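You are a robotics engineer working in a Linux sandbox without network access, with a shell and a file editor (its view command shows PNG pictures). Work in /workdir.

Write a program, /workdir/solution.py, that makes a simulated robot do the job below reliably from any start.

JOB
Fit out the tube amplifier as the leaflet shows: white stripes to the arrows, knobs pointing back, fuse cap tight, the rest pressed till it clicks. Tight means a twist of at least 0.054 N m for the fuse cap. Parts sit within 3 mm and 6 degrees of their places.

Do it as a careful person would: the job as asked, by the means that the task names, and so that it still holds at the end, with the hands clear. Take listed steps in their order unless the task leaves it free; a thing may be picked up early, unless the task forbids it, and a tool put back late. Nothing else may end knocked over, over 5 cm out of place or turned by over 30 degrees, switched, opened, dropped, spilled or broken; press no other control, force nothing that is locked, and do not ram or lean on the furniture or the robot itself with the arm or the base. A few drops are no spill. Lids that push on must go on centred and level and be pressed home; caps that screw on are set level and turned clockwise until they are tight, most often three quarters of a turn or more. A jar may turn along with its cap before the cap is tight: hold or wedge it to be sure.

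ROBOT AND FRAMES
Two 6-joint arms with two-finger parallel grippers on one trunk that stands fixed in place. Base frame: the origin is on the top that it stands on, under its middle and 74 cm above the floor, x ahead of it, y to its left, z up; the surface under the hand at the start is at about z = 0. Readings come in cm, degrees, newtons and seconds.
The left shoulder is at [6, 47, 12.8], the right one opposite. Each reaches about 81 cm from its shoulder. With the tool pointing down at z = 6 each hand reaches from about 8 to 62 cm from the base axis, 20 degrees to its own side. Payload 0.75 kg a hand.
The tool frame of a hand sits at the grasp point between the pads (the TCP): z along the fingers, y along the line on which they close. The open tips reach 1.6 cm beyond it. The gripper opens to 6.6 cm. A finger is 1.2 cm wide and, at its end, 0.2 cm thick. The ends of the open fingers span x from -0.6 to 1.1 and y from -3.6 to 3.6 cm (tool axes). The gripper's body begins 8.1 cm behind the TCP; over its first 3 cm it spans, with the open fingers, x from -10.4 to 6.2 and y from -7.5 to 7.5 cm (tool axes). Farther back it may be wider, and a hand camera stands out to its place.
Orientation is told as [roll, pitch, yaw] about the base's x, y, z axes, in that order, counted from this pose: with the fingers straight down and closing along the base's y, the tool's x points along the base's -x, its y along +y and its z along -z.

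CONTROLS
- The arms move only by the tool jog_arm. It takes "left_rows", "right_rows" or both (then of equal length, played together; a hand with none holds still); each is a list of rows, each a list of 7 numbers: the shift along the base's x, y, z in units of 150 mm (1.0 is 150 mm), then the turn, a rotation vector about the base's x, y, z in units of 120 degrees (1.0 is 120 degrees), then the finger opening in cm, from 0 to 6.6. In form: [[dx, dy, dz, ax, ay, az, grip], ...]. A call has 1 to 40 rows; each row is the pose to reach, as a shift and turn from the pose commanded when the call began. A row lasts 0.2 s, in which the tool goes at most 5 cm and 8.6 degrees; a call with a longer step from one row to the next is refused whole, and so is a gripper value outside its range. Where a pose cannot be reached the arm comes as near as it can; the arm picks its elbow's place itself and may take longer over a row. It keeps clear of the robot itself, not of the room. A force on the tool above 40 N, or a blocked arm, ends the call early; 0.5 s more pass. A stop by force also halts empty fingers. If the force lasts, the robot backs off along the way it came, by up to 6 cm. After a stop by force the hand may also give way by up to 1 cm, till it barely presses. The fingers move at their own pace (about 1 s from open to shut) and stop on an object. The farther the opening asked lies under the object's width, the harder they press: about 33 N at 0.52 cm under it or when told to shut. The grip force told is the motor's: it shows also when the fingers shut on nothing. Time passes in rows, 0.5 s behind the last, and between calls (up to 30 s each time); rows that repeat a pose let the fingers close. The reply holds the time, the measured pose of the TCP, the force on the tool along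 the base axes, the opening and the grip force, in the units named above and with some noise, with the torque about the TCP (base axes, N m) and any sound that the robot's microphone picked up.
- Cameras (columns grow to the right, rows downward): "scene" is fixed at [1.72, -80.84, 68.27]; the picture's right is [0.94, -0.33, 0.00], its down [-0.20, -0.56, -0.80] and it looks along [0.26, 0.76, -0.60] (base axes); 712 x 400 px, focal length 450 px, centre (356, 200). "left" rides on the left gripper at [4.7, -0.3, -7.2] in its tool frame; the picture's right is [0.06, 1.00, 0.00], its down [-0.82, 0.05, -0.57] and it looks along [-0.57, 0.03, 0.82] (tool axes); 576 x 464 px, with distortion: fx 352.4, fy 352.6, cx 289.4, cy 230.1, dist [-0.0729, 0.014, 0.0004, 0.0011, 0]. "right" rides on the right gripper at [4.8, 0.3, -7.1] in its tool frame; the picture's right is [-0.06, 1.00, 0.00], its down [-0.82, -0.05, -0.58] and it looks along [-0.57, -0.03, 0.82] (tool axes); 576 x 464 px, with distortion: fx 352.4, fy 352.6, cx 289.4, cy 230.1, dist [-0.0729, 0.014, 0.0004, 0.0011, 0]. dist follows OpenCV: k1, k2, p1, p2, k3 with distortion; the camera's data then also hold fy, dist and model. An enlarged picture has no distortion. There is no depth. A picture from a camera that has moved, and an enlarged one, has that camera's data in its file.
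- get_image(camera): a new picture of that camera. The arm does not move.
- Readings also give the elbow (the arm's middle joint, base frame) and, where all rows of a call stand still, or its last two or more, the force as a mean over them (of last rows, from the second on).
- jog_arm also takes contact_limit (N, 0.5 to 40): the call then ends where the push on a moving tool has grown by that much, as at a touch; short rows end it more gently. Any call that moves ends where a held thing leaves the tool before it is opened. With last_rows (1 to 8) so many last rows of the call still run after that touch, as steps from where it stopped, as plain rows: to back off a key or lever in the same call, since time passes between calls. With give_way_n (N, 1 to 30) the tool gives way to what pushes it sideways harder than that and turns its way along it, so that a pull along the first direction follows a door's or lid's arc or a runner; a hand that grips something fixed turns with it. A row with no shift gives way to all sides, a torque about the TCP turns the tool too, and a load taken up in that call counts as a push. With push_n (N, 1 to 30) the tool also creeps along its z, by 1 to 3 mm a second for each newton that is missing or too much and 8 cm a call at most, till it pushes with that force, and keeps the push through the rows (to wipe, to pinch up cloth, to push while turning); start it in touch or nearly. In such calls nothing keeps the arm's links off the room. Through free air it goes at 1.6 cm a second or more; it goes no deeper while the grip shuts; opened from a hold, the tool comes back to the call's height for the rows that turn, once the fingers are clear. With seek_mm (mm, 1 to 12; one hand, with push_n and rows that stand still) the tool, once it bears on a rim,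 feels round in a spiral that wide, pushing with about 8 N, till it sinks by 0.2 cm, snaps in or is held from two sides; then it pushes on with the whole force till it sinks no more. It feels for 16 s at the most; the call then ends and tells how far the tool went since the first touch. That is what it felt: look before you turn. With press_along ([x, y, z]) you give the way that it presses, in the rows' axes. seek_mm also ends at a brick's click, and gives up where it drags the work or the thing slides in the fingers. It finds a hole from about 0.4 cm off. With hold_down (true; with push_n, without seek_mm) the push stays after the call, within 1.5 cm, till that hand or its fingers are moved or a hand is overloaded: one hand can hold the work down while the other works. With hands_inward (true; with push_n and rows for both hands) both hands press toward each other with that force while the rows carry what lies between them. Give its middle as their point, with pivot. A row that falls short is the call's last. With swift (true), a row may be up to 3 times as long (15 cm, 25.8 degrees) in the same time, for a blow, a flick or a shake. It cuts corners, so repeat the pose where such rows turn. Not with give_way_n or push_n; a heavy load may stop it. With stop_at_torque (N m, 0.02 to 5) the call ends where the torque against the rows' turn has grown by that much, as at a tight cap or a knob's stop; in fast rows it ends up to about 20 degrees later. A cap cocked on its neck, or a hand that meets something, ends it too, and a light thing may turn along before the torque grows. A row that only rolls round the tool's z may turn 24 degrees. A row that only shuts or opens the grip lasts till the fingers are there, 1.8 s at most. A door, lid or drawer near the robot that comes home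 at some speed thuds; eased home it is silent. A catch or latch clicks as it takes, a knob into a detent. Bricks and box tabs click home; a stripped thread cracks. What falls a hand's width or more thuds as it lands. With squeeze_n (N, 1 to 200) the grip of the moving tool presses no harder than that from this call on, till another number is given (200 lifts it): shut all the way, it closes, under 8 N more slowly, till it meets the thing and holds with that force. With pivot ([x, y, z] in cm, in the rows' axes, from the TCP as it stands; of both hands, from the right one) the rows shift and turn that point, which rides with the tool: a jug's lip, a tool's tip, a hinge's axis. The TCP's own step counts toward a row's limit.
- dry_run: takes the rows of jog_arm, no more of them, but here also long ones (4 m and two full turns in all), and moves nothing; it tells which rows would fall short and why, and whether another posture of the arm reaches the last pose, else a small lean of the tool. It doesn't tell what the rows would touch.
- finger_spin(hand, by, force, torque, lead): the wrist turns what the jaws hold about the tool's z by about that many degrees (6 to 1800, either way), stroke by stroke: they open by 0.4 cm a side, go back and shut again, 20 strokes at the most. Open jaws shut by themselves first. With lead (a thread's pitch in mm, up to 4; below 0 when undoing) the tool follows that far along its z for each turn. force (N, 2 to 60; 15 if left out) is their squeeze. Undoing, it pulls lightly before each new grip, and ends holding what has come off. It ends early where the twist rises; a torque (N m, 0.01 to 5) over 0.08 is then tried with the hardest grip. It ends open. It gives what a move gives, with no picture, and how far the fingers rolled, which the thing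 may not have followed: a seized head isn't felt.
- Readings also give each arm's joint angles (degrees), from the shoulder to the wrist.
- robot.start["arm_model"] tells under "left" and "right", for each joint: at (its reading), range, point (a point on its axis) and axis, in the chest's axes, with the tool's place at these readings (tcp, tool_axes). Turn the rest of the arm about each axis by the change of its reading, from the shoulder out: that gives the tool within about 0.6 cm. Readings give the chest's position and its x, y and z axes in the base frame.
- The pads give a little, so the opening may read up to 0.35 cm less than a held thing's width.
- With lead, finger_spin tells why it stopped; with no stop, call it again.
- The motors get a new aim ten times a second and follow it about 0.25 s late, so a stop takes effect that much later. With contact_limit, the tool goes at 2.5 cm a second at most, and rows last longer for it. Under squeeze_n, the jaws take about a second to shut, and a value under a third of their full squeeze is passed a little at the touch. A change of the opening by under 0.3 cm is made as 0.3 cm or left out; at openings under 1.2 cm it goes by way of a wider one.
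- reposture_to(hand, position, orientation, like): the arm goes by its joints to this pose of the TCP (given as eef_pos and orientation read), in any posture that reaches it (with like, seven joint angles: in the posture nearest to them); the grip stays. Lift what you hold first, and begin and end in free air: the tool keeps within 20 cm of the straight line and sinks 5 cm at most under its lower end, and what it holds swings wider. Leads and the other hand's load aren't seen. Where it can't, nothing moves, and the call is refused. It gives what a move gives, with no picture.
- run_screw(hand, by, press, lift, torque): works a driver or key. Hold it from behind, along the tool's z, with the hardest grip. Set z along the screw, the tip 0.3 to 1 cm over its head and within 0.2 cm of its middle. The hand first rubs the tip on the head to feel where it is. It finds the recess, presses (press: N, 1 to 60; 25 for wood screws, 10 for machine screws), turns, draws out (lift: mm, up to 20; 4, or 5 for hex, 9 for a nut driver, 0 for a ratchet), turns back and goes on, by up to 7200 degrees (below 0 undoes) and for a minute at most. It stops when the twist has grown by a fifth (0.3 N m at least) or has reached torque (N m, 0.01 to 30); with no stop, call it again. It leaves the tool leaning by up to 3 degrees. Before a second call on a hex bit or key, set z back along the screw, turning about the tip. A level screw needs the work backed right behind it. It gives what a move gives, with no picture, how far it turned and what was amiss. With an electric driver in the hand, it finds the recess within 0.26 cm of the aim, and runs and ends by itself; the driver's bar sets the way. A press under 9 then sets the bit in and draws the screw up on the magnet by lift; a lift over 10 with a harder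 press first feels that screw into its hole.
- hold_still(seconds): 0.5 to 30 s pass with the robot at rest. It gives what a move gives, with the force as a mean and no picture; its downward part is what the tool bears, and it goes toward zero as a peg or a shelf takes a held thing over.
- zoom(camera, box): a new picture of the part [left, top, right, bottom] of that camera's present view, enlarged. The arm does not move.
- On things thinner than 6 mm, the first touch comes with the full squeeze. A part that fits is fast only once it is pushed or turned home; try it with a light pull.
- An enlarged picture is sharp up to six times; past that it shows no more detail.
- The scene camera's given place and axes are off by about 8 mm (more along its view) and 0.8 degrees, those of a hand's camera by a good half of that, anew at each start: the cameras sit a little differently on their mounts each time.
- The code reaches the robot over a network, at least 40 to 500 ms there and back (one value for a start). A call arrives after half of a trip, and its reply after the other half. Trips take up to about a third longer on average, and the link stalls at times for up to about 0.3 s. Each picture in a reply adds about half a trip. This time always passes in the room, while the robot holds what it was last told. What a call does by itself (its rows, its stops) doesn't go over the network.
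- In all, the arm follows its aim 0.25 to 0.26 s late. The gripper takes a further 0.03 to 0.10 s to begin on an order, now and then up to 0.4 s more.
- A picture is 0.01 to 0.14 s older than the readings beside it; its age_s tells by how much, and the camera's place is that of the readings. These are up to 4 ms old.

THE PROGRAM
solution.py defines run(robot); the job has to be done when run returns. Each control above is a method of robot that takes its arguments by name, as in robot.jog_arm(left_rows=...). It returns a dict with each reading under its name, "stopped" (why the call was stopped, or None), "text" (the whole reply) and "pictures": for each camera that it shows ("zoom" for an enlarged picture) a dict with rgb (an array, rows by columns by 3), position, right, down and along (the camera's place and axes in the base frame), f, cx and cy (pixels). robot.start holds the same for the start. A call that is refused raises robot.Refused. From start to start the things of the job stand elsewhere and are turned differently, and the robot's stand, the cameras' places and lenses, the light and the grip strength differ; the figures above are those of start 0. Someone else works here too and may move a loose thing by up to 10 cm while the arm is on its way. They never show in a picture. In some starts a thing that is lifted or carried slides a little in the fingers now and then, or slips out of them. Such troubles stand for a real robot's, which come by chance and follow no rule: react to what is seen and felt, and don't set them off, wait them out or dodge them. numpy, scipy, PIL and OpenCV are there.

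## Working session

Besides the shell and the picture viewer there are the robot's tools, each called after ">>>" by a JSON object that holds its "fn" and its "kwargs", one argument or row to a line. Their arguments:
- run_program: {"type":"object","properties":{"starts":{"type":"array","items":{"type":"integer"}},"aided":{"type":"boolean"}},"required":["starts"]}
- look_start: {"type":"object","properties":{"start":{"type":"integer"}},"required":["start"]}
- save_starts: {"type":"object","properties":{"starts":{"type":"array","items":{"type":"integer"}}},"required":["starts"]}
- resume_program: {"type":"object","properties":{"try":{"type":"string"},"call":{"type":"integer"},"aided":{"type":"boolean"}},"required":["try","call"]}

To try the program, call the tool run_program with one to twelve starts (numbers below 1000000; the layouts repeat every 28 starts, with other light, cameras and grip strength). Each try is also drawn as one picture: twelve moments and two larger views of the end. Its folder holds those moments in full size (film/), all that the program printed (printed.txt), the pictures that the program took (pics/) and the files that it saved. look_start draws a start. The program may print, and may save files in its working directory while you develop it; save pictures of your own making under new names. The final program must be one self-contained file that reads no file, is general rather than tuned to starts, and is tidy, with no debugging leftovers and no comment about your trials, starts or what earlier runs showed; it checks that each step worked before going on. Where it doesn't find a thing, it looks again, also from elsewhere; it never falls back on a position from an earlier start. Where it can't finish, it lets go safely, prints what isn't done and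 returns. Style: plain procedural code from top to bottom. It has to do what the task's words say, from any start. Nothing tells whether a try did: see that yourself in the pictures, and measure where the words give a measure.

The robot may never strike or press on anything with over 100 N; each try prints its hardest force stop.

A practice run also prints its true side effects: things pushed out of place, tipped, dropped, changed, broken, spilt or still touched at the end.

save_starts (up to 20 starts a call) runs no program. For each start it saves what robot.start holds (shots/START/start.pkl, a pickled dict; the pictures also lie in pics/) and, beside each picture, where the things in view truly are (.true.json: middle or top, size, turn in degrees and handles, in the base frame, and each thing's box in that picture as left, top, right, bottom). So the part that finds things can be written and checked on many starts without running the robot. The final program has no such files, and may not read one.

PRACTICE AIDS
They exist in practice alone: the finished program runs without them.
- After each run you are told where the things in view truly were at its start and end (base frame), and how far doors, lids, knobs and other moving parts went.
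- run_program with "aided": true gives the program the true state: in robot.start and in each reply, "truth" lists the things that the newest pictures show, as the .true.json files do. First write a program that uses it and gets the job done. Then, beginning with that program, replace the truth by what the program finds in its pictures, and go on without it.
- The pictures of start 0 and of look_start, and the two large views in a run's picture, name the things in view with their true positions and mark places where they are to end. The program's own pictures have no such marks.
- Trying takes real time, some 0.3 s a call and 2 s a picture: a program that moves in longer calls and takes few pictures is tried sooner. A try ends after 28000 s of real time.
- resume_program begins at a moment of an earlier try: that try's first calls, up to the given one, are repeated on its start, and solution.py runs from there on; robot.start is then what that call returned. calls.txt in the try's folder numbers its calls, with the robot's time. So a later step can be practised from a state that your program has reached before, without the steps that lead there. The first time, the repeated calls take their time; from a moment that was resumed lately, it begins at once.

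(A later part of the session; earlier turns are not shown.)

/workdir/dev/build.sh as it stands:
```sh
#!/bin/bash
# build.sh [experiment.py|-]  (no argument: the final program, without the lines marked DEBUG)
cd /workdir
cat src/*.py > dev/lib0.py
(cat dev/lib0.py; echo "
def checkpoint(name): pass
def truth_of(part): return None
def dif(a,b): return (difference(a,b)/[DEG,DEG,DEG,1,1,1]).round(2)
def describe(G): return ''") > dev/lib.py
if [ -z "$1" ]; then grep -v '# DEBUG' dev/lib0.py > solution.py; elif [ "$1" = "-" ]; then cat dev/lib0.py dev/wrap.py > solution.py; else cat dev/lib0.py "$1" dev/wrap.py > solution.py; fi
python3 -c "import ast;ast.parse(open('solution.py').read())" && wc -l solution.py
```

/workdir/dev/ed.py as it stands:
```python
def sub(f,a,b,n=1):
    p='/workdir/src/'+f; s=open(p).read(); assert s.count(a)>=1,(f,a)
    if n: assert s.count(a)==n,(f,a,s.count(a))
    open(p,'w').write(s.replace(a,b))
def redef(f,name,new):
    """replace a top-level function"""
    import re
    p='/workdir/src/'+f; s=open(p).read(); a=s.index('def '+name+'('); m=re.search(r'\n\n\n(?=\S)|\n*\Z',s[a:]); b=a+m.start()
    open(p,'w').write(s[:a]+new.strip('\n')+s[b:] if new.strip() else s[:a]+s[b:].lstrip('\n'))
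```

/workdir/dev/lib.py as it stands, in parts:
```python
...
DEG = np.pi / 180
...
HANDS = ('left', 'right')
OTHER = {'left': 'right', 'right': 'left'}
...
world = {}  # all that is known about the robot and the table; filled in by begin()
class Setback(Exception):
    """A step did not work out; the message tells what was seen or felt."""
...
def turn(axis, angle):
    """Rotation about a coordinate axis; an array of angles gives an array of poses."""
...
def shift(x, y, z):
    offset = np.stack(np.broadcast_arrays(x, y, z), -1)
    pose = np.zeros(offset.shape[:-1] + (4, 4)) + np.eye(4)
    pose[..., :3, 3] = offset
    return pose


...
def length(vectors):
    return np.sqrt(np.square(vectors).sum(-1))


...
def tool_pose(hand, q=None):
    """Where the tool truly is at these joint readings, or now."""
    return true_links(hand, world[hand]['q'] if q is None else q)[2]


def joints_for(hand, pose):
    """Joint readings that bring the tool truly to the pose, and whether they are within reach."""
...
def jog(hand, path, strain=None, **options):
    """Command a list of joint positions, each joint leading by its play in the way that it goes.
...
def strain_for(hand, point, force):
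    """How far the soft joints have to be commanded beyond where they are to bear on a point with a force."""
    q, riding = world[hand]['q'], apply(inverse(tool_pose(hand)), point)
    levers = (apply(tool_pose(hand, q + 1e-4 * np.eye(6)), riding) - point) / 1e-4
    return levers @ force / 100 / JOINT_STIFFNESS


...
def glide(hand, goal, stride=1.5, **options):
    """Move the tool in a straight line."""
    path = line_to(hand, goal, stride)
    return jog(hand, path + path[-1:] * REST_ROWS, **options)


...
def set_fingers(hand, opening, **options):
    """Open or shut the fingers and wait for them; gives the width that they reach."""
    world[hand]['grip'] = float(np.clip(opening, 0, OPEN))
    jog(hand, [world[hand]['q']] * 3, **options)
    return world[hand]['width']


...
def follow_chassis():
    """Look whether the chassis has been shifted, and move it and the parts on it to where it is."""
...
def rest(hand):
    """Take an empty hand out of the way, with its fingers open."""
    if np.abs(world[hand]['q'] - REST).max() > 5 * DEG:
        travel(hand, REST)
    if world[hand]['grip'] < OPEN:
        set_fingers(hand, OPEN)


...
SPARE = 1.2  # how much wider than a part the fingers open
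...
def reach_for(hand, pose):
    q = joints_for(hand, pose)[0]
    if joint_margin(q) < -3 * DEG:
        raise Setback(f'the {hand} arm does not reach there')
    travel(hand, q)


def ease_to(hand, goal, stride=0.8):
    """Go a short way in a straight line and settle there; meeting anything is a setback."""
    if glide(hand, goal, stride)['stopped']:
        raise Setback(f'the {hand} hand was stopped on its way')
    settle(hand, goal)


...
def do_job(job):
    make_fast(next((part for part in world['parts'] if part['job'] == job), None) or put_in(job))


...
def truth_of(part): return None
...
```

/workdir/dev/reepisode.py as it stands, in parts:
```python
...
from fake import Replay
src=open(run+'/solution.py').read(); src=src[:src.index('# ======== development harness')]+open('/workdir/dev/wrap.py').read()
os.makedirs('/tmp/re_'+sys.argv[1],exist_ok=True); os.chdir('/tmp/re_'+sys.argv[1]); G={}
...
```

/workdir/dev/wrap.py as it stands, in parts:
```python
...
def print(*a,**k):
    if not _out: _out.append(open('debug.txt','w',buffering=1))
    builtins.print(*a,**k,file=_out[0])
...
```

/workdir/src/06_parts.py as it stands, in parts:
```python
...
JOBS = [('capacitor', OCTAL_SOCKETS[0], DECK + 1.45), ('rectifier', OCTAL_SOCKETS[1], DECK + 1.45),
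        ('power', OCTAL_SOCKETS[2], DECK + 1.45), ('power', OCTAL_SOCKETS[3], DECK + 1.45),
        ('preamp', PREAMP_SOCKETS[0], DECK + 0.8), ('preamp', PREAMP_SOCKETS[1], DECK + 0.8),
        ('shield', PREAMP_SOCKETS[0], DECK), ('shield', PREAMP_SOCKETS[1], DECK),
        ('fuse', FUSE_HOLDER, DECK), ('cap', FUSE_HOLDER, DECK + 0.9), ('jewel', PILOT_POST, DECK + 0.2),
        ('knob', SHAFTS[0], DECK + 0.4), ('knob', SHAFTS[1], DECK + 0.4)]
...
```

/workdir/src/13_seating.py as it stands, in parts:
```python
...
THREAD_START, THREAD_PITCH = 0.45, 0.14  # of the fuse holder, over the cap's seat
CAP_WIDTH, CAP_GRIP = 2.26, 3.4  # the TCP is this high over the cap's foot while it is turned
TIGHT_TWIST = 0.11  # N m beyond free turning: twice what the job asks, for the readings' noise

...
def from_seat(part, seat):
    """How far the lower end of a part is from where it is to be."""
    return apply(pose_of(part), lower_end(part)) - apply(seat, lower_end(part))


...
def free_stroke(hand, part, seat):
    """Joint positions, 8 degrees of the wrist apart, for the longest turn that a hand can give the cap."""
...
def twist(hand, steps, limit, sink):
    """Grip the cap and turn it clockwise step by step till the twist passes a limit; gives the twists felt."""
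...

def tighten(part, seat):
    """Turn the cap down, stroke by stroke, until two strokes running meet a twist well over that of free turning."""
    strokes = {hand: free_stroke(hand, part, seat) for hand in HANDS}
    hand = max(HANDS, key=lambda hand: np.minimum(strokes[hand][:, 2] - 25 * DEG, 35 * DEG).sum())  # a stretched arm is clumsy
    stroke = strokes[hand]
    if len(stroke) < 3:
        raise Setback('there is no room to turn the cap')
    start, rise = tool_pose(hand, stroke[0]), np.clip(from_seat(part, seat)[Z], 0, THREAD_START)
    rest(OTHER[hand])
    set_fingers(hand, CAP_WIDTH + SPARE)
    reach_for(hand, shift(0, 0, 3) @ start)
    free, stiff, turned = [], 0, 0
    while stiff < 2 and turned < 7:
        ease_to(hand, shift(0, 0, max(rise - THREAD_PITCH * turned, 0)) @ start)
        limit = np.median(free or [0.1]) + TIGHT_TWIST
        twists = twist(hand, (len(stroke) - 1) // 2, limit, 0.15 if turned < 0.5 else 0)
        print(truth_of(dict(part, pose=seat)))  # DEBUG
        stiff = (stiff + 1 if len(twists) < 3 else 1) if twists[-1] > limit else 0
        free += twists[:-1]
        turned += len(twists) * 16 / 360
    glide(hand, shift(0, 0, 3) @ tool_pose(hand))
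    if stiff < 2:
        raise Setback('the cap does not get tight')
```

```bash
cd /workdir; cat dev/e20.py; cat src/10_looking.py src/11_planning.py
```

```text
def experiment(robot):
    begin(robot); get_ready(0)
    follow_chassis()
    T=shift(30,0,30)@turn(Z,90*DEG)@turn(Y,140*DEG); NOTES['views']=[]
    qs,ok=joints_for('right',shift(30,-5,30)@turn(Z,RANDOM.uniform(0,6.3,400))@turn(Y,125*DEG)@turn(Z,RANDOM.uniform(0,6.3,400)))
    set_fingers('right',2)
    for d in ((0,1,0),(0,-1,0),(1,0,0),(-1,0,0),(0,0.01,1),(0,1,1)):
        for q in qs[ok][RANDOM.permutation(ok.sum())]:
            if clearance('right',q[None],surroundings(),other=False)[0]<3: continue
            T=tool_pose('right',q); w=T[:3,:3]@unit(np.array(d,float)); C=cameras_looking(apply(T,(-1,0,-9.5)),30,np.arccos(w[2]),heading(w),np.arange(0,360,15)*DEG)
            ql,okl=joints_for('left',C@inverse(world['left']['mount'])); ql=ql[okl]
            if len(ql): ql=ql[(clearance('left',ql,surroundings(),other=False)>2.5)&(gap_between_arms(arm_balls('left',ql),arm_balls('right',q))>2.5)]
            if len(ql):
                rest('left'); travel('right',q); travel('left',ql[0]); p=take_picture('left'); NOTES['views'].append((d,p['call'],p['pose'],tool_pose('right'))); break
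    rest('left'); rest('right')
    plain=seat_of
    for job,err in ((JOBS[-1],turn(Z,10*DEG)),(JOBS[-2],turn(Z,-15*DEG)),(JOBS[0],None),(JOBS[2],None)):
        print('==',job[0])
        globals()['seat_of']=lambda j:plain(j)@(np.eye(4) if err is None else err)
        world.update(clicked=False,tried=[],misses=[]); do_job(job)
        globals()['seat_of']=plain
        part=[p for p in world['parts'] if p['job']==job][0]; seat=plain(job)
        if err is None:
            set_right(part,seat@turn(X,7*DEG)); part['pose']=seat
        for k in range(2):
            measure_standing(part,seat)
            if job==JOBS[2]:
                world['clicked']=False; press_on_top(part)
            else: set_right(part,seat)
        measure_standing(part,seat); part['pose']=seat
    follow_chassis()
# ---------------------------------------------------------------- looking for parts

TABLE_SPOTS = np.c_[(*grid(np.arange(-4, 66, 0.7), np.arange(-55, 55, 0.7), [0]),)]
SEARCH_ORDER = ('capacitor', 'rectifier', 'power', 'shield', 'preamp', 'jewel', 'knob', 'cap')  # the plainest first


def new_part(kind, pose):
    return {'kind': kind, 'pose': pose, 'holder': None, 'in_tool': None, 'job': None}


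def loose_parts():
    return [part for part in world['parts'] if part['job'] is None]


def held_parts():
    return [part for part in world['parts'] if part['holder'] is not None]


def fitted_solids():
    return [solid for part in world['parts'] if part['job'] for solid in part_solids(part['kind'], part['pose'])]


def standing_solids():
    """What hides the table: the robot's stand, the chassis with what is on it, and the leaflet."""
    leaflet = leaflet_solid(world['leaflet'] @ shift(-0.5, 0, 0), 23.5)
    return robot_stand() + chassis_solids(world['chassis']) + fitted_solids() + [leaflet]


def beyond_table(views):
    """Which of the table's spots lie past its right or its front edge, where whole rows of them show no wood."""
    wood = standing_out(TABLE_SPOTS, views, ['ground']).reshape(len(np.unique(TABLE_SPOTS[:, X])), -1)
    edges = []
    for axis, rows in ((X, wood.mean(1)), (Y, wood.mean(0))):
        places = np.unique(TABLE_SPOTS[:, axis])
        edges.append(places[np.argmax(rows > -0.1)] + 2 * (rows[0] <= -0.1))
    return (TABLE_SPOTS[:, :2] < edges).any(1)


def survey(pictures):
    """Find the leaflet, the block and all the parts that are still loose; one that is hidden keeps its last place."""
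    views = [weigh_colours(picture, robot_stand() + chassis_solids(world['chassis']) + fitted_solids()) for picture in pictures]
    (leaflet, leaflet_fit), (block, block_fit) = find_leaflet(views), find_block(views)
    if leaflet_fit < 0.3 or block_fit < 0.15:
        raise Setback('the leaflet or the block is not to be seen')
    earlier = loose_parts()
    world.update(leaflet=leaflet, block=block, back=leaflet[X, 3] + LEAFLET_DEPTH, parts=[p for p in world['parts'] if p['job']])
    world['fixtures'] = [leaflet_solid(leaflet, 22), block_solid(block)]
    missing = [job[0] for job in JOBS if all(part['job'] != job for part in world['parts'])]
    views = [weigh_colours(picture, standing_solids(), block) for picture in pictures]
    spots = TABLE_SPOTS[(TABLE_SPOTS[:, X] < world['back'] - 6) & ~beyond_table(views)]
    for kind in sorted((kind for kind in missing if kind != 'fuse'), key=SEARCH_ORDER.index):
        found = [(pose, fit) for pose, fit in find_resting(kind, views, spots) if fit > 0.35]
        found += [(part['pose'], 0) for part in earlier if part['kind'] == kind
                  and gap_at(apply(part['pose'], middle_of(kind)), surroundings()) > 0.5]
        if found:
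            pose = max(found, key=lambda one: one[1] + 0.1 * usual(kind, one[0]))[0]
            world['parts'].append(new_part(kind, pose))
            for view in views:
                covered = outline_mask(view, carry(pose, part_balls(kind)), 0.3)
                view['evidence'][covered], view['open'][covered] = 0, False
                view['solids'] += part_solids(kind, pose)
    if 'fuse' in missing:
        ends = block @ shift([-7.6, 7.6], 0, 0.4)
        world['parts'].append(new_part('fuse', ends[length(ends[:, :3, 3]).argmin()]))


def direction(slant, azimuth):
    return np.stack(np.broadcast_arrays(np.sin(slant) * np.cos(azimuth), np.sin(slant) * np.sin(azimuth), np.cos(slant)), -1)


def view_part(hand, part, wished, earlier=(), border=1.0):
    """An enlarged picture of a part from as near to one of the wished directions as can be, unlike the earlier ones."""
    kind, pose = part['kind'], pose_of(part)
    target, balls = apply(pose, middle_of(kind)), arm_balls(OTHER[hand])
    slant, azimuth, distance = grid(np.arange(0, 101, 10) * DEG, np.arange(0, 360, 15) * DEG, (19, 26, 36))
    ways = direction(slant, azimuth)
    heights = np.linspace(max(outline(kind)[0][0], 0), outline(kind)[0][-1], 6)
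    points = apply(pose, np.outer(heights, (0, 0, 1)))
    sights = unit((target + ways * distance[:, None])[:, None] - points)
    along = ((balls[:, :3] - points[:, None]) * sights[:, :, None]).sum(-1)
    aside = np.square(balls[:, :3] - points[:, None]).sum(-1) - along ** 2
    blocked = ((aside < np.square(balls[:, 3] + 0.5)) & (along > 0.3) & (along < distance[:, None, None])).any(-1)
    rays = points[:, None] + sights[:, :, None] * np.arange(1.5, 20)[:, None]
    blocked |= gap_at(rays, surroundings(without=[part])).min(-1) < 0.6
    cost = 2.5 * angle_between(ways[:, None], np.reshape(wished, (-1, 3))).min(1) + 4 * blocked.mean(1) + 0.03 * distance
    for picture in earlier:
        cost += 10 * np.maximum(np.abs(ways @ unit(picture['pose'][:3, 3] - target)) - 0.55, 0)
    eye, roll = grid(np.arange(len(ways)), np.arange(0, 360, 30) * DEG)
    q, ok = joints_for(hand, cameras_looking(target, distance[eye], slant[eye], azimuth[eye], roll) @ inverse(world[hand]['mount']))
    q = q[ok][np.argsort((cost[eye] + 0.15 * length(q - world[hand]['q']))[ok])]
    for some in np.array_split(q, len(q) // 150 + 1):
        for goal in some[clearance(hand, some, surroundings(), OPEN) > 2][:2]:
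            way = find_way(hand, world[hand]['q'], goal)
            if way is not None:
                follow(hand, way)
                return take_picture(hand, target, size_of(kind) + border)
    raise Setback(f'the {hand} camera cannot get a view of the {kind}')


def rest(hand):
    """Take an empty hand out of the way, with its fingers open."""
    if np.abs(world[hand]['q'] - REST).max() > 5 * DEG:
        travel(hand, REST)
    if world[hand]['grip'] < OPEN:
        set_fingers(hand, OPEN)


def ring_of_directions(slant, pose=np.eye(4)):
    return direction(slant, np.arange(0, 360, 10) * DEG) @ pose[:3, :3].T


def nearest_hand(part):
    """The hand on whose side a part is, once the other one is out of its way."""
    hand = 'left' if part['pose'][Y, 3] > 0 else 'right'
    rest(OTHER[hand])
    if world[hand]['grip'] < OPEN:
        rest(hand)
    return hand


def measure_resting(part):
    """Look closely at a part that rests somewhere: whether it is still there, just how it lies, where its mark is."""
    kind, solids, hand = part['kind'], surroundings(without=[part]), nearest_hand(part)
    lying = abs(part['pose'][Z, Z]) < 0.9
    pictures = [view_part(hand, part, ring_of_directions(0 if lying else 35 * DEG), border=2.5)]
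    ends = np.array([part['pose'][:3, Z], -part['pose'][:3, Z]])
    wished = unit(ends + (0, 0, 1)) if kind == 'shield' and lying else ring_of_directions(45 * DEG)
    pictures.append(view_part(hand, part, wished, pictures, border=2.5))
    guesses = [(shift(x, y, 0) @ part['pose'], 1) for x, y in zip(*grid((-0.5, 0, 0.5), (-0.5, 0, 0.5)))]
    if kind != 'fuse':
        neighbours = [s for other in world['parts'] if other is not part for s in part_solids(other['kind'], other['pose'])]
        views = [weigh_colours(picture, standing_solids() + neighbours, world['block']) for picture in pictures]
        near = length(TABLE_SPOTS[:, :2] - apply(part['pose'], middle_of(kind))[:2]) < 2.2
        guesses = find_resting(kind, views, TABLE_SPOTS[near])
    fits = [(*fit_either_way(kind, guess, pictures, free_on_top(0.25), solids), colour) for guess, colour in guesses if colour > 0.3]
    pose, fit, _ = max(fits, key=lambda one: one[1] + 0.4 * one[2] + 0.08 * usual(kind, one[0]), default=(None, 0, 0))
    if fit < 0.45:
        raise Setback(f'the {kind} is no longer where it was seen')
    lying, ends = abs(pose[Z, Z]) < 0.9, np.array([pose[:3, Z], -pose[:3, Z]])
    for _ in range(2 if kind == 'shield' else 0):
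        if abs(small_hole(pose, pictures)) < 0.03:
            pictures.append(view_part(hand, part, unit(ends + (0, 0, 0.7)), border=2.5))
    if kind == 'shield' and small_hole(pose, pictures) < 0:
        pose = turned_over(kind, pose)
    part['pose'] = pose
    print('  rest fit', round(fit, 2), truth_of(part))  # DEBUG
    for _ in range(3 if kind in MARKS else 0):
        angle = find_mark(kind, pose, pictures, solids)
        if angle is not None:
            part['pose'] = pose @ turn(Z, angle)
            break
        pictures.append(view_part(hand, part, unit(np.outer((-1, 1), pose[:3, Y]) + (0, 0, 0.8)) if lying else ring_of_directions(55 * DEG), pictures))


def measure_held(part):
    """Have the free hand's camera look at a held part, and note how it sits in the fingers."""
    kind, holder = part['kind'], part['holder']
    hand, pose, solids = OTHER[holder], pose_of(part), surroundings()
    if world[hand]['grip'] < OPEN:
        set_fingers(hand, OPEN)
    slant = (45 if kind == 'knob' else 80) * DEG
    wished = direction(slant, np.array([-35, 35]) * DEG) @ pose[:3, :3].T if kind in MARKS else ring_of_directions(slant, pose)
    pictures = [view_part(hand, part, wished)]
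    pictures.append(view_part(hand, part, ring_of_directions(slant, pose), pictures))
    pictures.append(take_picture(holder, apply(pose, middle_of(kind)), size_of(kind) + 1))
    rest(hand)
    tool = tool_pose(holder)
    for picture in pictures:
        picture['pose'] = tool @ inverse(tool_pose(holder, picture['stance'][holder][0])) @ picture['pose']
    for doubt in (0.25, 0.25, 0.6, 0.6):
        pose, fit = fit_either_way(kind, pose_of(part), pictures, free_in_fingers(tool, doubt), solids)
        if fit > 0.6:
            break
    if fit < 0.4:
        raise Setback(f'the {kind} is not to be made out in the fingers')
    angle = find_mark(kind, pose, pictures, solids, 60 * DEG) if kind in MARKS else None
    part['mark_seen'] |= angle is not None
    before = pose_of(part)  # DEBUG
    part['in_tool'] = inverse(tool) @ pose @ turn(Z, angle or 0)
    print('  held', round(fit, 2), angle and round(angle / DEG, 1), dif(before, pose), truth_of(part))  # DEBUG


def measure_standing(part, seat):
    """Look at a part that has been left in its seat, and note how high and how upright it stands."""
    kind, solids, hand = part['kind'], surroundings(without=[part]), nearest_hand(part)
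    wished, pictures = ring_of_directions((45 if kind == 'knob' else 65) * DEG), []
    for _ in range(4):
        pictures.append(view_part(hand, part, wished, pictures))
        pose, fit = fit_edges(kind, part['pose'], pictures[-2:], np.diag([2 * DEG, 2 * DEG, 0, 0.1, 0.1, 0.3]), solids)
        if fit > 0.4 and len(pictures) > 1:
            break
    else:
        forget(part)
        raise Setback(f'the {kind} is not to be seen in its seat')
    part['pose'] = pose @ turn(Z, kind in MARKS and find_mark(kind, pose, pictures, solids) or 0)
    print('  stands', round(fit, 2), dif(seat, part['pose']), truth_of(part))  # DEBUG


# ---------------------------------------------------------------- choosing grasps
# A grasp is the tool's pose in the part's frame. Those of a kind form a grid: the height at which the
# pads meet the part, the tool's tilt away from coming down the axis, and its turn about the axis.

GRIP_HEIGHTS = {'capacitor': (2, 3.3, 4.6, 5.8), 'rectifier': (1.1, 5.7, 9.2), 'power': (1, 3.2, 4.8, 6.4),
                'preamp': (0.8, 1.6, 2.5, 3.4), 'shield': (0.9, 2.2, 3.6, 5), 'fuse': (0.4, 1.0, 1.6, 2.2, 2.8),
                'cap': (1.3, 2.1), 'jewel': (0.95,), 'knob': (1.5,)}
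TILTS, TURNS = np.arange(-165, 181, 15) * DEG, np.arange(0, 360, 15) * DEG
SPARE = 1.2  # how much wider than a part the fingers open
BACK_OFF = 5.0  # from how far the fingers go straight up to a part
HOVER = 1.4  # how high over its first touch a part is measured
MOST_LEAN = {'cap': 10}  # degrees from the vertical at which a hand may fit a part
HAND_OVER_COST, HOPELESS = 2.5, 1000.0
SET_DOWN_COST = {kind: 6.0 if kind in SHORT_PARTS else 14.0 for kind in OUTLINES}


def grasps_of(kind):
    """All grasps of a kind, the widths that they grip, and how ill they suit the part itself."""
    if kind not in world['grasps']:
        height, tilt, azimuth = grid(GRIP_HEIGHTS[kind], TILTS, TURNS)
        radius = radius_at(kind, height)
        beyond = np.clip(radius - 0.45, 0.25, 0.8)
        grasps = turn(Z, azimuth) @ shift(0, 0, height) @ turn(Y, np.pi + tilt) @ shift(0, 0, beyond - FINGER_TIP)
        cost = np.zeros(len(grasps))
        for i in range(0, len(grasps), len(TURNS)):
            gap = gap_between(carry(grasps[i], gripper_balls(2 * radius[i])), part_balls(kind))
            body = gap_between(carry(grasps[i], BODY_BALLS), part_balls(kind))
            cost[i:i + len(TURNS)] = 0 if gap > -0.12 and body > 0.8 else HOPELESS
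        world['grasps'][kind] = grasps, 2 * radius, cost
    return world['grasps'][kind]


def pinches_of(kind):
    """Shallow grasps for getting a part out of a tight spot, from the side or end to end, and their widths."""
    heights = outline(kind)[0]
    ends = (0.4, heights[-1] - 1.2) if kind in ('preamp', 'shield') else ()
    height, tilt, azimuth = grid(GRIP_HEIGHTS[kind] + ends, TILTS, np.arange(0, 360, 10) * DEG)
    grasps, widths = turn(Z, azimuth) @ shift(0, 0, height) @ turn(Y, np.pi + tilt), 2 * radius_at(kind, height)
    if np.ptp(heights) < OPEN - 0.5:
        azimuth, side, aside = grid(np.arange(0, 360, 10) * DEG, (-90 * DEG, 90 * DEG), (-0.4, -0.2, 0, 0.2, 0.4))
        lengthwise = shift(*middle_of(kind)) @ turn(Z, azimuth) @ turn(X, side) @ shift(aside - 0.1, 0, 0)
        grasps, widths = np.vstack([grasps, lengthwise]), np.r_[widths, np.full(len(side), np.ptp(heights))]
    grasps = grasps @ shift(0, 0, 0.3 - FINGER_TIP)
    clear = gap_between(carry(grasps, BODY_BALLS), part_balls(kind)) > 0.8
    for width in np.unique(widths):
        clear[widths == width] &= gap_between(carry(grasps[widths == width], finger_balls(width)), part_balls(kind)) > -0.12
    return grasps[clear], widths[clear]


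def reach_costs(hand, tools, openings, solids, moves, least_gap=0.12):
    """The cost of having the open hand at each tool pose and at each of the moves' (n, 3) offsets from it."""
    q, ok = joints_for(hand, tools)
    gap, margin = np.full(len(tools), 4.0), joint_margin(q)
    for move in [np.zeros(3)] + moves:
        moved, reached = joints_for(hand, shift(*move.T) @ tools)
        ok &= reached & (np.abs(moved - q).max(-1) < 45 * DEG)
        margin = np.minimum(margin, joint_margin(moved))
        for opening in np.unique(openings[ok]):
            some = np.flatnonzero(ok & (openings == opening))
            gap[some] = np.minimum(gap[some], clearance(hand, moved[some], solids, opening, other=False))
        ok &= gap > least_gap
    awkward = np.maximum(1 - np.c_[margin, q[:, 2] - 30 * DEG, q[:, 4]] / np.radians((12, 25, 30)), 0).sum(1)
    for count, tried in enumerate(world['tried'], 1):
        awkward += 2 * count * np.exp(-np.square(difference(tried, tools) / np.repeat((0.6, 4), 3)).sum(-1))
    return np.where(ok & (margin > 2 * DEG), 0.4 / np.maximum(gap - least_gap + 0.12, 0.1) + 1.5 * awkward, HOPELESS)


def pick_costs(hand, tools, openings, solids, most_roll=0.3, least_gap=0.12):
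    """The cost of taking a resting part up, or of setting one down, with each of the tool poses."""
    back, up = -tools[:, :3, Z], np.array([0, 0, 1.0])
    closing, lean = np.abs(tools[:, Z, Y]), angle_between(back, up)
    cost = np.full(len(tools), HOPELESS)
    some = (closing < most_roll) & (lean < 92 * DEG)
    if some.any():
        cost[some] = reach_costs(hand, tools[some], openings[some], solids, [2 * back[some], BACK_OFF * back[some], 4 * up], least_gap)
    return cost + 2 * closing + 0.5 * lean ** 2


def fit_costs(hand, kind, tools, widths, solids):
    """The cost of bringing a part home with each of the tool poses."""
    back, up = -tools[:, :3, Z], np.array([0, 0, 1.0])
    lean = angle_between(back, up)
    cost = np.full(len(tools), HOPELESS)
    some = lean < MOST_LEAN.get(kind, 92) * DEG
    rise = (ENTRY[kind] + HOVER) * up
    if some.any():
        cost[some] = reach_costs(hand, tools[some], widths[some] + SPARE, solids, [rise / 2, rise, 3 * back[some]])
    return cost + 1.5 * lean ** 2


def crowding(grasp, width, grasps, widths):
    """The cost of passing a part from one grasp to each of the others."""
    giver, gap = carry(grasp, gripper_balls(width + SPARE / 2)), np.zeros(len(grasps))
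    for other in np.unique(widths):
        gap[widths == other] = gap_between(carry(grasps[widths == other], gripper_balls(other + SPARE / 2)), giver)
    return np.where(gap > 0.3, HAND_OVER_COST + 0.8 / np.maximum(gap, 0.1), HOPELESS)


def passing_costs(kind):
    """The cost of passing a part from each of its grasps to each other one."""
    if kind not in world['passes']:
        grasps, widths, misfit = grasps_of(kind)
        costs = np.full((len(grasps), len(grasps)), HOPELESS, np.float16)
        for first in np.flatnonzero(misfit == 0)[::len(TURNS)]:
            row = crowding(grasps[first], widths[first], grasps, widths).reshape(-1, len(TURNS))
            costs[first:first + len(TURNS)] = [np.roll(row, step, 1).ravel() for step in range(len(TURNS))]
        world['passes'] = {kind: costs}
    return world['passes'][kind]


def any_turn(costs):
    """For each grasp, the least cost of those that differ from it only by a turn about the part's axis."""
    return np.repeat(costs.reshape(-1, len(TURNS)).min(1), len(TURNS))


def costs_to_go(part, job):
    """For each hand and grasp, the least cost of getting the part home from there."""
    kind, solids = part['kind'], surroundings(without=[part])
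    grasps, widths, misfit = grasps_of(kind)
    to_go = {hand: fit_costs(hand, kind, seat_of(job) @ grasps, widths, solids) + misfit for hand in HANDS}
    if kind not in MARKS:
        to_go = {hand: any_turn(to_go[hand]) for hand in HANDS}
    for _ in range(3):
        for hand in HANDS:
            useful = to_go[OTHER[hand]] < HOPELESS
            if useful.any():
                passed = (passing_costs(kind)[:, useful] + np.float32(to_go[OTHER[hand]][useful])).min(1)
                to_go[hand] = np.minimum(to_go[hand], passed + misfit)
    return to_go


def meeting(giver, held, taken, kind, widths):
    """A pose in free air at which one hand can take a part over from the other, or None."""
    count, taker, solids = 2500, OTHER[giver], surroundings()
    poses = frame(Rotation.random(count, RANDOM).as_matrix(), RANDOM.uniform((18, -12, 18), (46, 12, 36), (count, 3)))
    poses = poses @ shift(*-middle_of(kind))
    stances = [(giver, held, widths[0]), (taker, taken, widths[1])]
    stances += [(hand, grasp @ shift(0, 0, -6), width) for hand, grasp, width in stances]
    q, ok = zip(*(joints_for(hand, poses @ grasp) for hand, grasp, _ in stances))
    q = np.array(q)
    ease = np.minimum(joint_margin(q).min(0), q[..., 4].min(0) - 15 * DEG)
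    some = np.flatnonzero(np.all(ok, 0) & (ease > 4 * DEG) & (np.abs(q[:2] - q[2:]).max((0, 2)) < 40 * DEG))
    cost = 0.08 * poses[:, Z, 3] - 3 * np.minimum(ease, 20 * DEG) + 0.15 * length(q[:2] - REST).sum(0)
    some = some[np.argsort(cost[some])[:60]]
    if len(some) == 0:
        return None
    balls = [arm_balls(hand, joints[some], width + SPARE) for (hand, _, width), joints in zip(stances, q)]
    clear = gap_to_solids(carry(poses[some], part_balls(kind)), solids) > 2.5
    for i, (hand, _, width) in enumerate(stances):
        clear &= clearance(hand, q[i][some], solids, width + SPARE, other=False) > 2
        clear &= gap_between(balls[i][:, -ARM_BALL_COUNT:], balls[1 - i % 2]) > 2.5
    return poses[some[clear][0]] if clear.any() else None
```

```bash
cd /workdir; cp -r src backup/src_8; grep -n "'cap'" src/06_parts.py; cd dev; cat > /tmp/ed1.py <<'E'
from ed import *
sub('13_seating.py',"TIGHT_TWIST = 0.11  # N m beyond free turning: twice what the job asks, for the readings' noise","TIGHT_TWIST = 0.15  # N m: twice what the job asks, on top of the wrist's own friction")
redef('13_seating.py','twist','''def twist(hand, steps, turned):
    """Grip the cap and turn it clockwise step by step, giving way sideways; gives the turns made and whether it got stiff."""
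    if abs(set_fingers(hand, 0, squeeze_n=15 if turned < 4.5 else 22) - CAP_WIDTH) > 0.5:
        raise Setback('the cap is not between the fingers')
    start, push = tool_pose(hand)[:3, 3], np.array([0, 0, -3.0 if turned < 0.5 else 0])  # to catch the thread
    trace = []  # DEBUG
    for step in range(1, steps + 1):
        path = joints_for(hand, shift(*0.03 * push) @ tool_pose(hand) @ turn(Z, np.array([1, 2, 3, 3, 3]) / 3 * 16 * DEG))[0]
        reply = jog(hand, list(path), strain_for(hand, start, push))
        stiff = -np.dot(reply[hand + '_ft_torque'], tool_pose(hand)[:3, Z]) > TIGHT_TWIST
        trace.append((-np.dot(reply[hand + '_ft_torque'], tool_pose(hand)[:3, Z]), length(tool_pose(hand)[:2, 3] - start[:2]), length(world[hand]['force'])))  # DEBUG
        if stiff or length(tool_pose(hand)[:2, 3] - start[:2]) > 0.5 or reply['cut_short']:
            break
    print('  twist', np.array(trace)[:, 0], np.array(trace).max(0)[1:], end=' ')  # DEBUG
    set_fingers(hand, CAP_WIDTH + SPARE, squeeze_n=200)
    return step * 16 / 360, stiff
''')
redef('13_seating.py','tighten','''def tighten(part, seat):
    """Turn the cap down, stroke by stroke, until two strokes running meet a twist well over that of free turning."""
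    strokes = {hand: free_stroke(hand, part, seat) for hand in HANDS}
    hand = max(HANDS, key=lambda hand: np.minimum(strokes[hand][:, 2] - 25 * DEG, 35 * DEG).sum())  # a stretched arm is clumsy
    stroke = strokes[hand]
    if len(stroke) < 3:
        raise Setback('there is no room to turn the cap')
    start, rise = tool_pose(hand, stroke[0]), np.clip(from_seat(part, seat)[Z], 0, THREAD_START)
    rest(OTHER[hand])
    set_fingers(hand, CAP_WIDTH + SPARE)
    reach_for(hand, shift(0, 0, 3) @ start)
    stiff_strokes, turned = 0, 0
    while stiff_strokes < 2 and turned < 7:
        grip = shift(0, 0, max(rise - THREAD_PITCH * turned, 0)) @ start
        ease_to(hand, shift(0, 0, 1.8) @ grip)
        ease_to(hand, grip)
        turns, stiff = twist(hand, (len(stroke) - 1) // 2, turned)
        print(truth_of(dict(part, pose=seat)))  # DEBUG
        glide(hand, shift(0, 0, 2) @ tool_pose(hand), stride=0.8)
        stiff_strokes, turned = (stiff_strokes + 1) * stiff, turned + turns
    if stiff_strokes < 2:
        raise Setback('the cap does not get tight')
''')
E
python3 - <<'E'
import sys; sys.path.insert(0,'/workdir/dev')
exec(open('/tmp/ed1.py').read())
s=open('/workdir/dev/e20.py').read()
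s=s.replace("    plain=seat_of\n","    print('== cap'); do_job(JOBS[9]); follow_chassis()\n    plain=seat_of\n")
open('/workdir/dev/e20.py','w').write(s)
E
grep -n "JOBS =" -A8 ../src/*.py | cut -c1-200; ./build.sh dev/e20.py
```

```text
19:    'cap': [(0, 0, 'black'), (0, 1.13, 'black'), (2.4, 1.13, 'black'), (2.58, 1.03, 'black'), (2.7, 0, None)],
33:        ('fuse', FUSE_HOLDER, DECK), ('cap', FUSE_HOLDER, DECK + 0.9), ('jewel', PILOT_POST, DECK + 0.2),
35:ENTRY = {'capacitor': 1.25, 'rectifier': 1.25, 'power': 1.25, 'preamp': 0.7, 'shield': 5.7, 'fuse': 2.05, 'cap': 2.35,
37:SHORT_PARTS = ('cap', 'jewel', 'knob')
../src/06_parts.py:29:JOBS = [('capacitor', OCTAL_SOCKETS[0], DECK + 1.45), ('rectifier', OCTAL_SOCKETS[1], DECK + 1.45),
../src/06_parts.py-30-        ('power', OCTAL_SOCKETS[2], DECK + 1.45), ('power', OCTAL_SOCKETS[3], DECK + 1.45),
../src/06_parts.py-31-        ('preamp', PREAMP_SOCKETS[0], DECK + 0.8), ('preamp', PREAMP_SOCKETS[1], DECK + 0.8),
../src/06_parts.py-32-        ('shield', PREAMP_SOCKETS[0], DECK), ('shield', PREAMP_SOCKETS[1], DECK),
../src/06_parts.py-33-        ('fuse', FUSE_HOLDER, DECK), ('cap', FUSE_HOLDER, DECK + 0.9), ('jewel', PILOT_POST, DECK + 0.2),
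../src/06_parts.py-34-        ('knob', SHAFTS[0], DECK + 0.4), ('knob', SHAFTS[1], DECK + 0.4)]
../src/06_parts.py-35-ENTRY = {'capacitor': 1.25, 'rectifier': 1.25, 'power': 1.25, 'preamp': 0.7, 'shield': 5.7, 'fuse': 2.05, 'cap': 2.35,
../src/06_parts.py-36-         'jewel': 0.8, 'knob': 1.15}  # how high over its seat a part can first touch
../src/06_parts.py-37-SHORT_PARTS = ('cap', 'jewel', 'knob')
2507 solution.py
```

>>> {"fn": "run_program", "kwargs": {
  "starts": [121,110,107,102],
  "aided": true
}}

```text
start 121: the program ran to its end; ended at 921 s after 368 calls; force stops 0; side effects: none; picture: runs/044_start121/film.png
truly, at the start (base frame, cm): amplifier chassis middle [17.5, 2.0, 5.9], turned -90.0 degrees; filter capacitor middle [1.6, 22.4, 1.8], turned 115.0 degrees; brown-based rectifier tube middle [34.6, -0.3, 2.1], turned 18.0 degrees; black-based power tube middle [35.0, 19.2, 1.6], turned -15.0 degrees; black-based power tube middle [33.8, 10.1, 1.6], turned 103.0 degrees; small preamp tube middle [32.1, 39.3, 1.0], turned -129.0 degrees; tube shield middle [37.4, -33.1, 1.4], turned 97.0 degrees; tube shield middle [15.0, -24.5, 1.4], turned -64.0 degrees; fuse cap middle [3.0, -28.7, 1.4], turned -12.0 degrees; pilot lamp jewel middle [4.3, -13.6, 0.9], turned 105.0 degrees; pointer knob middle [28.4, -18.7, 1.0], turned -136.0 degrees; pointer knob middle [22.5, -21.6, 1.0], turned 150.0 degrees; amplifier leaflet middle [50.8, -3.1, 13.3], turned -94.0 degrees; drilled tube block middle [21.9, 27.0, 1.0], turned -89.0 degrees
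truly, at the end (base frame, cm): amplifier chassis middle [17.5, 2.0, 5.9], turned -90.0 degrees; filter capacitor middle [1.6, 22.4, 1.8], turned 115.0 degrees; brown-based rectifier tube middle [34.6, -0.3, 2.1], turned 18.0 degrees; black-based power tube middle [35.0, 19.2, 1.6], turned -15.0 degrees; black-based power tube middle [33.8, 10.1, 1.6], turned 103.0 degrees; small preamp tube middle [32.1, 39.3, 1.0], turned -129.0 degrees; tube shield middle [37.4, -33.1, 1.4], turned 97.0 degrees; tube shield middle [15.0, -24.5, 1.4], turned -64.0 degrees; fuse cap middle [10.7, -9.2, 7.4], turned 90.0 degrees; pilot lamp jewel middle [4.3, -13.6, 0.9], turned 105.0 degrees; pointer knob middle [22.6, -26.7, 1.0], turned 151.0 degrees; amplifier leaflet middle [50.8, -3.1, 13.3], turned -94.0 degrees; drilled tube block middle [21.9, 27.0, 1.0], turned -89.0 degrees
py", line 2111, in enter
    seat = bring_over(part, job)
  File "solution.py", line 2012, in bring_over
    pick_up(part, to_go)
    ~~~~~~~^^^^^^^^^^^^^
  File "solution.py", line 1923, in pick_up
    close_on(hand, part, *grip)
    ~~~~~~~~^^^^^^^^^^^^^^^^^^^
  File "solution.py", line 2454, in g
    try: return f(*a,**k)
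                ~^^^^^^^^
  File "solution.py", line 1880, in close_on
    raise Setback(f'the {kind} is not where it was')
<run_path>.Setback: the knob is not where it was

Traceback (most recent call last): | calls 369 cpu 42 rss 269

start 110: the program ran to its end; ended at 2009 s after 740 calls; force stops 0; side effects: none; picture: runs/044_start110/film.png
truly, at the start (base frame, cm): amplifier chassis middle [20.1, -8.5, 5.9], turned -92.0 degrees; filter capacitor middle [45.7, 21.6, 1.8], turned -179.0 degrees; brown-based rectifier tube middle [51.5, 14.5, 2.1], turned -166.0 degrees; black-based power tube middle [36.4, 8.1, 1.6], turned -107.0 degrees; black-based power tube middle [42.2, -14.1, 1.6], turned 23.0 degrees; small preamp tube middle [26.0, 33.3, 1.0], turned 19.0 degrees; small preamp tube middle [44.2, -8.5, 1.0], turned -49.0 degrees; tube shield middle [38.0, -30.5, 1.4], turned 19.0 degrees; tube shield middle [7.4, -29.3, 1.4], turned 164.0 degrees; fuse cap middle [54.9, -42.4, 1.4], turned 157.0 degrees; pilot lamp jewel middle [35.4, -23.4, 0.9], turned -150.0 degrees; pointer knob middle [39.7, -4.0, 1.0], turned -111.0 degrees; pointer knob middle [24.0, -43.0, 1.0], turned -99.0 degrees; drilled tube block middle [31.5, 21.3, 1.0], turned -106.0 degrees; amplifier leaflet middle [65.2, -15.2, 13.3], turned -89.0 degrees
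truly, at the end (base frame, cm): amplifier chassis middle [20.1, -8.5, 5.9], turned -92.0 degrees; filter capacitor middle [26.5, -18.7, 9.6], turned -92.0 degrees; brown-based rectifier tube middle [51.5, 14.5, 2.1], turned -166.0 degrees; black-based power tube middle [36.6, 8.2, 1.6], turned -107.0 degrees; black-based power tube middle [42.2, -14.1, 1.6], turned 23.0 degrees; small preamp tube middle [26.0, 33.3, 1.0], turned 19.0 degrees; small preamp tube middle [51.4, -14.1, 1.1], turned 43.0 degrees; tube shield middle [38.0, -30.5, 1.4], turned 19.0 degrees; tube shield middle [7.4, -29.3, 1.4], turned 164.0 degrees; fuse cap middle [12.9, -19.5, 7.4], turned -61.0 degrees; pilot lamp jewel middle [35.4, -23.4, 0.9], turned -150.0 degrees; pointer knob middle [13.7, -4.3, 6.6], turned -83.0 degrees; pointer knob middle [13.9, 3.2, 6.6], turned -107.0 degrees; drilled tube block middle [31.5, 21.3, 1.0], turned -106.0 degrees; amplifier leaflet middle [65.2, -15.2, 13.3], turned -89.0 degrees
l_pose(hand), stride=0.8)
    ~~~~~^^^^^^^^^^^^^^^^^^^^^^^^^^^^^^^^^^^^^^^^^^^^^^^^^^^^
  File "solution.py", line 507, in glide
    return jog(hand, path + path[-1:] * REST_ROWS, **options)
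  File "solution.py", line 382, in jog
    reply = take_readings(world['robot'].jog_arm(**{hand + '_rows': rows.tolist()}, **options))
  File "solution.py", line 339, in take_readings
    raise Setback(f"the {part['kind']} slipped out of the fingers")
<run_path>.Setback: the power slipped out of the fingers

Traceback (most recent call last): | calls 741 cpu 55 rss 266

start 107: the program ran to its end; ended at 2010 s after 869 calls; force stops 2, the hardest at 40 N; side effects: none; picture: runs/044_start107/film.png
truly, at the start (base frame, cm): amplifier chassis middle [31.3, 2.8, 5.9], turned -91.0 degrees; glass fuse middle [30.3, 32.8, 2.0], turned -93.0 degrees; filter capacitor middle [22.2, 38.1, 1.7], turned 86.0 degrees; brown-based rectifier tube middle [10.5, 17.0, 2.1], turned -172.0 degrees; black-based power tube middle [48.6, 42.9, 1.9], turned 111.0 degrees; black-based power tube middle [47.5, 2.2, 1.6], turned -44.0 degrees; small preamp tube middle [29.3, 43.3, 1.1], turned -2.0 degrees; small preamp tube middle [48.8, 22.9, 1.0], turned 62.0 degrees; tube shield middle [39.0, -23.7, 1.4], turned -82.0 degrees; tube shield middle [48.7, -16.0, 1.4], turned 165.0 degrees; fuse cap middle [19.5, -34.7, 1.4], turned -50.0 degrees; pilot lamp jewel middle [31.9, -22.1, 0.9], turned 26.0 degrees; pointer knob middle [15.6, -9.6, 1.0], turned -116.0 degrees; pointer knob middle [20.1, -18.6, 1.0], turned 85.0 degrees; drilled tube block middle [37.8, 32.4, 1.0], turned -93.0 degrees; amplifier leaflet middle [65.5, 3.4, 13.3], turned -96.0 degrees
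truly, at the end (base frame, cm): amplifier chassis middle [31.3, 2.8, 5.9], turned -91.0 degrees; filter capacitor middle [37.9, -7.3, 9.5], turned -91.0 degrees; brown-based rectifier tube middle [10.5, 17.0, 2.1], turned -172.0 degrees; black-based power tube middle [31.1, 3.2, 10.1], turned -92.0 degrees; black-based power tube middle [47.5, 2.2, 1.6], turned -44.0 degrees; small preamp tube middle [29.3, 43.3, 1.1], turned -2.0 degrees; small preamp tube middle [48.8, 22.9, 1.0], turned 62.0 degrees; tube shield middle [39.0, -23.7, 1.4], turned -82.0 degrees; fuse cap middle [24.2, -8.2, 7.4], turned 164.0 degrees; pilot lamp jewel middle [31.9, -22.1, 0.9], turned 26.0 degrees; pointer knob middle [24.9, 14.5, 6.6], turned -105.0 degrees; pointer knob middle [24.8, 7.0, 6.6], turned -81.0 degrees; drilled tube block middle [37.8, 32.4, 1.0], turned -93.0 degrees
calls 870 cpu 56 rss 262

start 102: the program ran to its end; ended at 2047 s after 847 calls; force stops 1, the hardest at 41 N; side effects: none; picture: runs/044_start102/film.png
truly, at the start (base frame, cm): amplifier chassis middle [27.2, -5.2, 5.9], turned -89.0 degrees; filter capacitor middle [33.5, 42.9, 1.8], turned -67.0 degrees; brown-based rectifier tube middle [44.8, 34.9, 2.1], turned 60.0 degrees; black-based power tube middle [43.8, 3.7, 1.6], turned -113.0 degrees; black-based power tube middle [15.0, 31.4, 1.6], turned -128.0 degrees; small preamp tube middle [38.8, 15.6, 1.0], turned -7.0 degrees; small preamp tube middle [19.8, 25.4, 1.0], turned -149.0 degrees; tube shield middle [11.6, -13.9, 1.4], turned 90.0 degrees; tube shield middle [34.8, -26.0, 1.4], turned 7.0 degrees; fuse cap middle [23.8, -35.7, 1.4], turned 169.0 degrees; pilot lamp jewel middle [31.2, -35.2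, 0.9], turned 74.0 degrees; pointer knob middle [23.0, -26.3, 1.0], turned -89.0 degrees; pointer knob middle [17.1, -32.4, 1.0], turned 108.0 degrees; drilled tube block middle [31.4, 24.3, 1.0], turned -90.0 degrees; amplifier leaflet middle [62.5, 1.1, 13.3], turned -89.0 degrees
truly, at the end (base frame, cm): amplifier chassis middle [27.2, -5.2, 5.9], turned -89.0 degrees; filter capacitor middle [34.2, -15.0, 9.5], turned -92.0 degrees; brown-based rectifier tube middle [44.8, 34.9, 2.1], turned 60.0 degrees; black-based power tube middle [43.8, 3.7, 1.6], turned -113.0 degrees; black-based power tube middle [27.0, -4.8, 10.1], turned -89.0 degrees; small preamp tube middle [38.8, 15.6, 1.0], turned -7.0 degrees; small preamp tube middle [19.8, 25.4, 1.0], turned -149.0 degrees; tube shield middle [11.6, -13.9, 1.4], turned 90.0 degrees; tube shield middle [34.8, -26.0, 1.4], turned 7.0 degrees; fuse cap middle [20.6, -16.5, 7.4], turned 31.0 degrees; pilot lamp jewel middle [31.2, -35.2, 0.9], turned 74.0 degrees; pointer knob middle [20.5, -1.3, 6.6], turned -78.0 degrees; pointer knob middle [20.4, 6.2, 6.6], turned -104.0 degrees; drilled tube block middle [31.4, 24.3, 1.0], turned -90.0 degrees
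calls 848 cpu 56 rss 268
```

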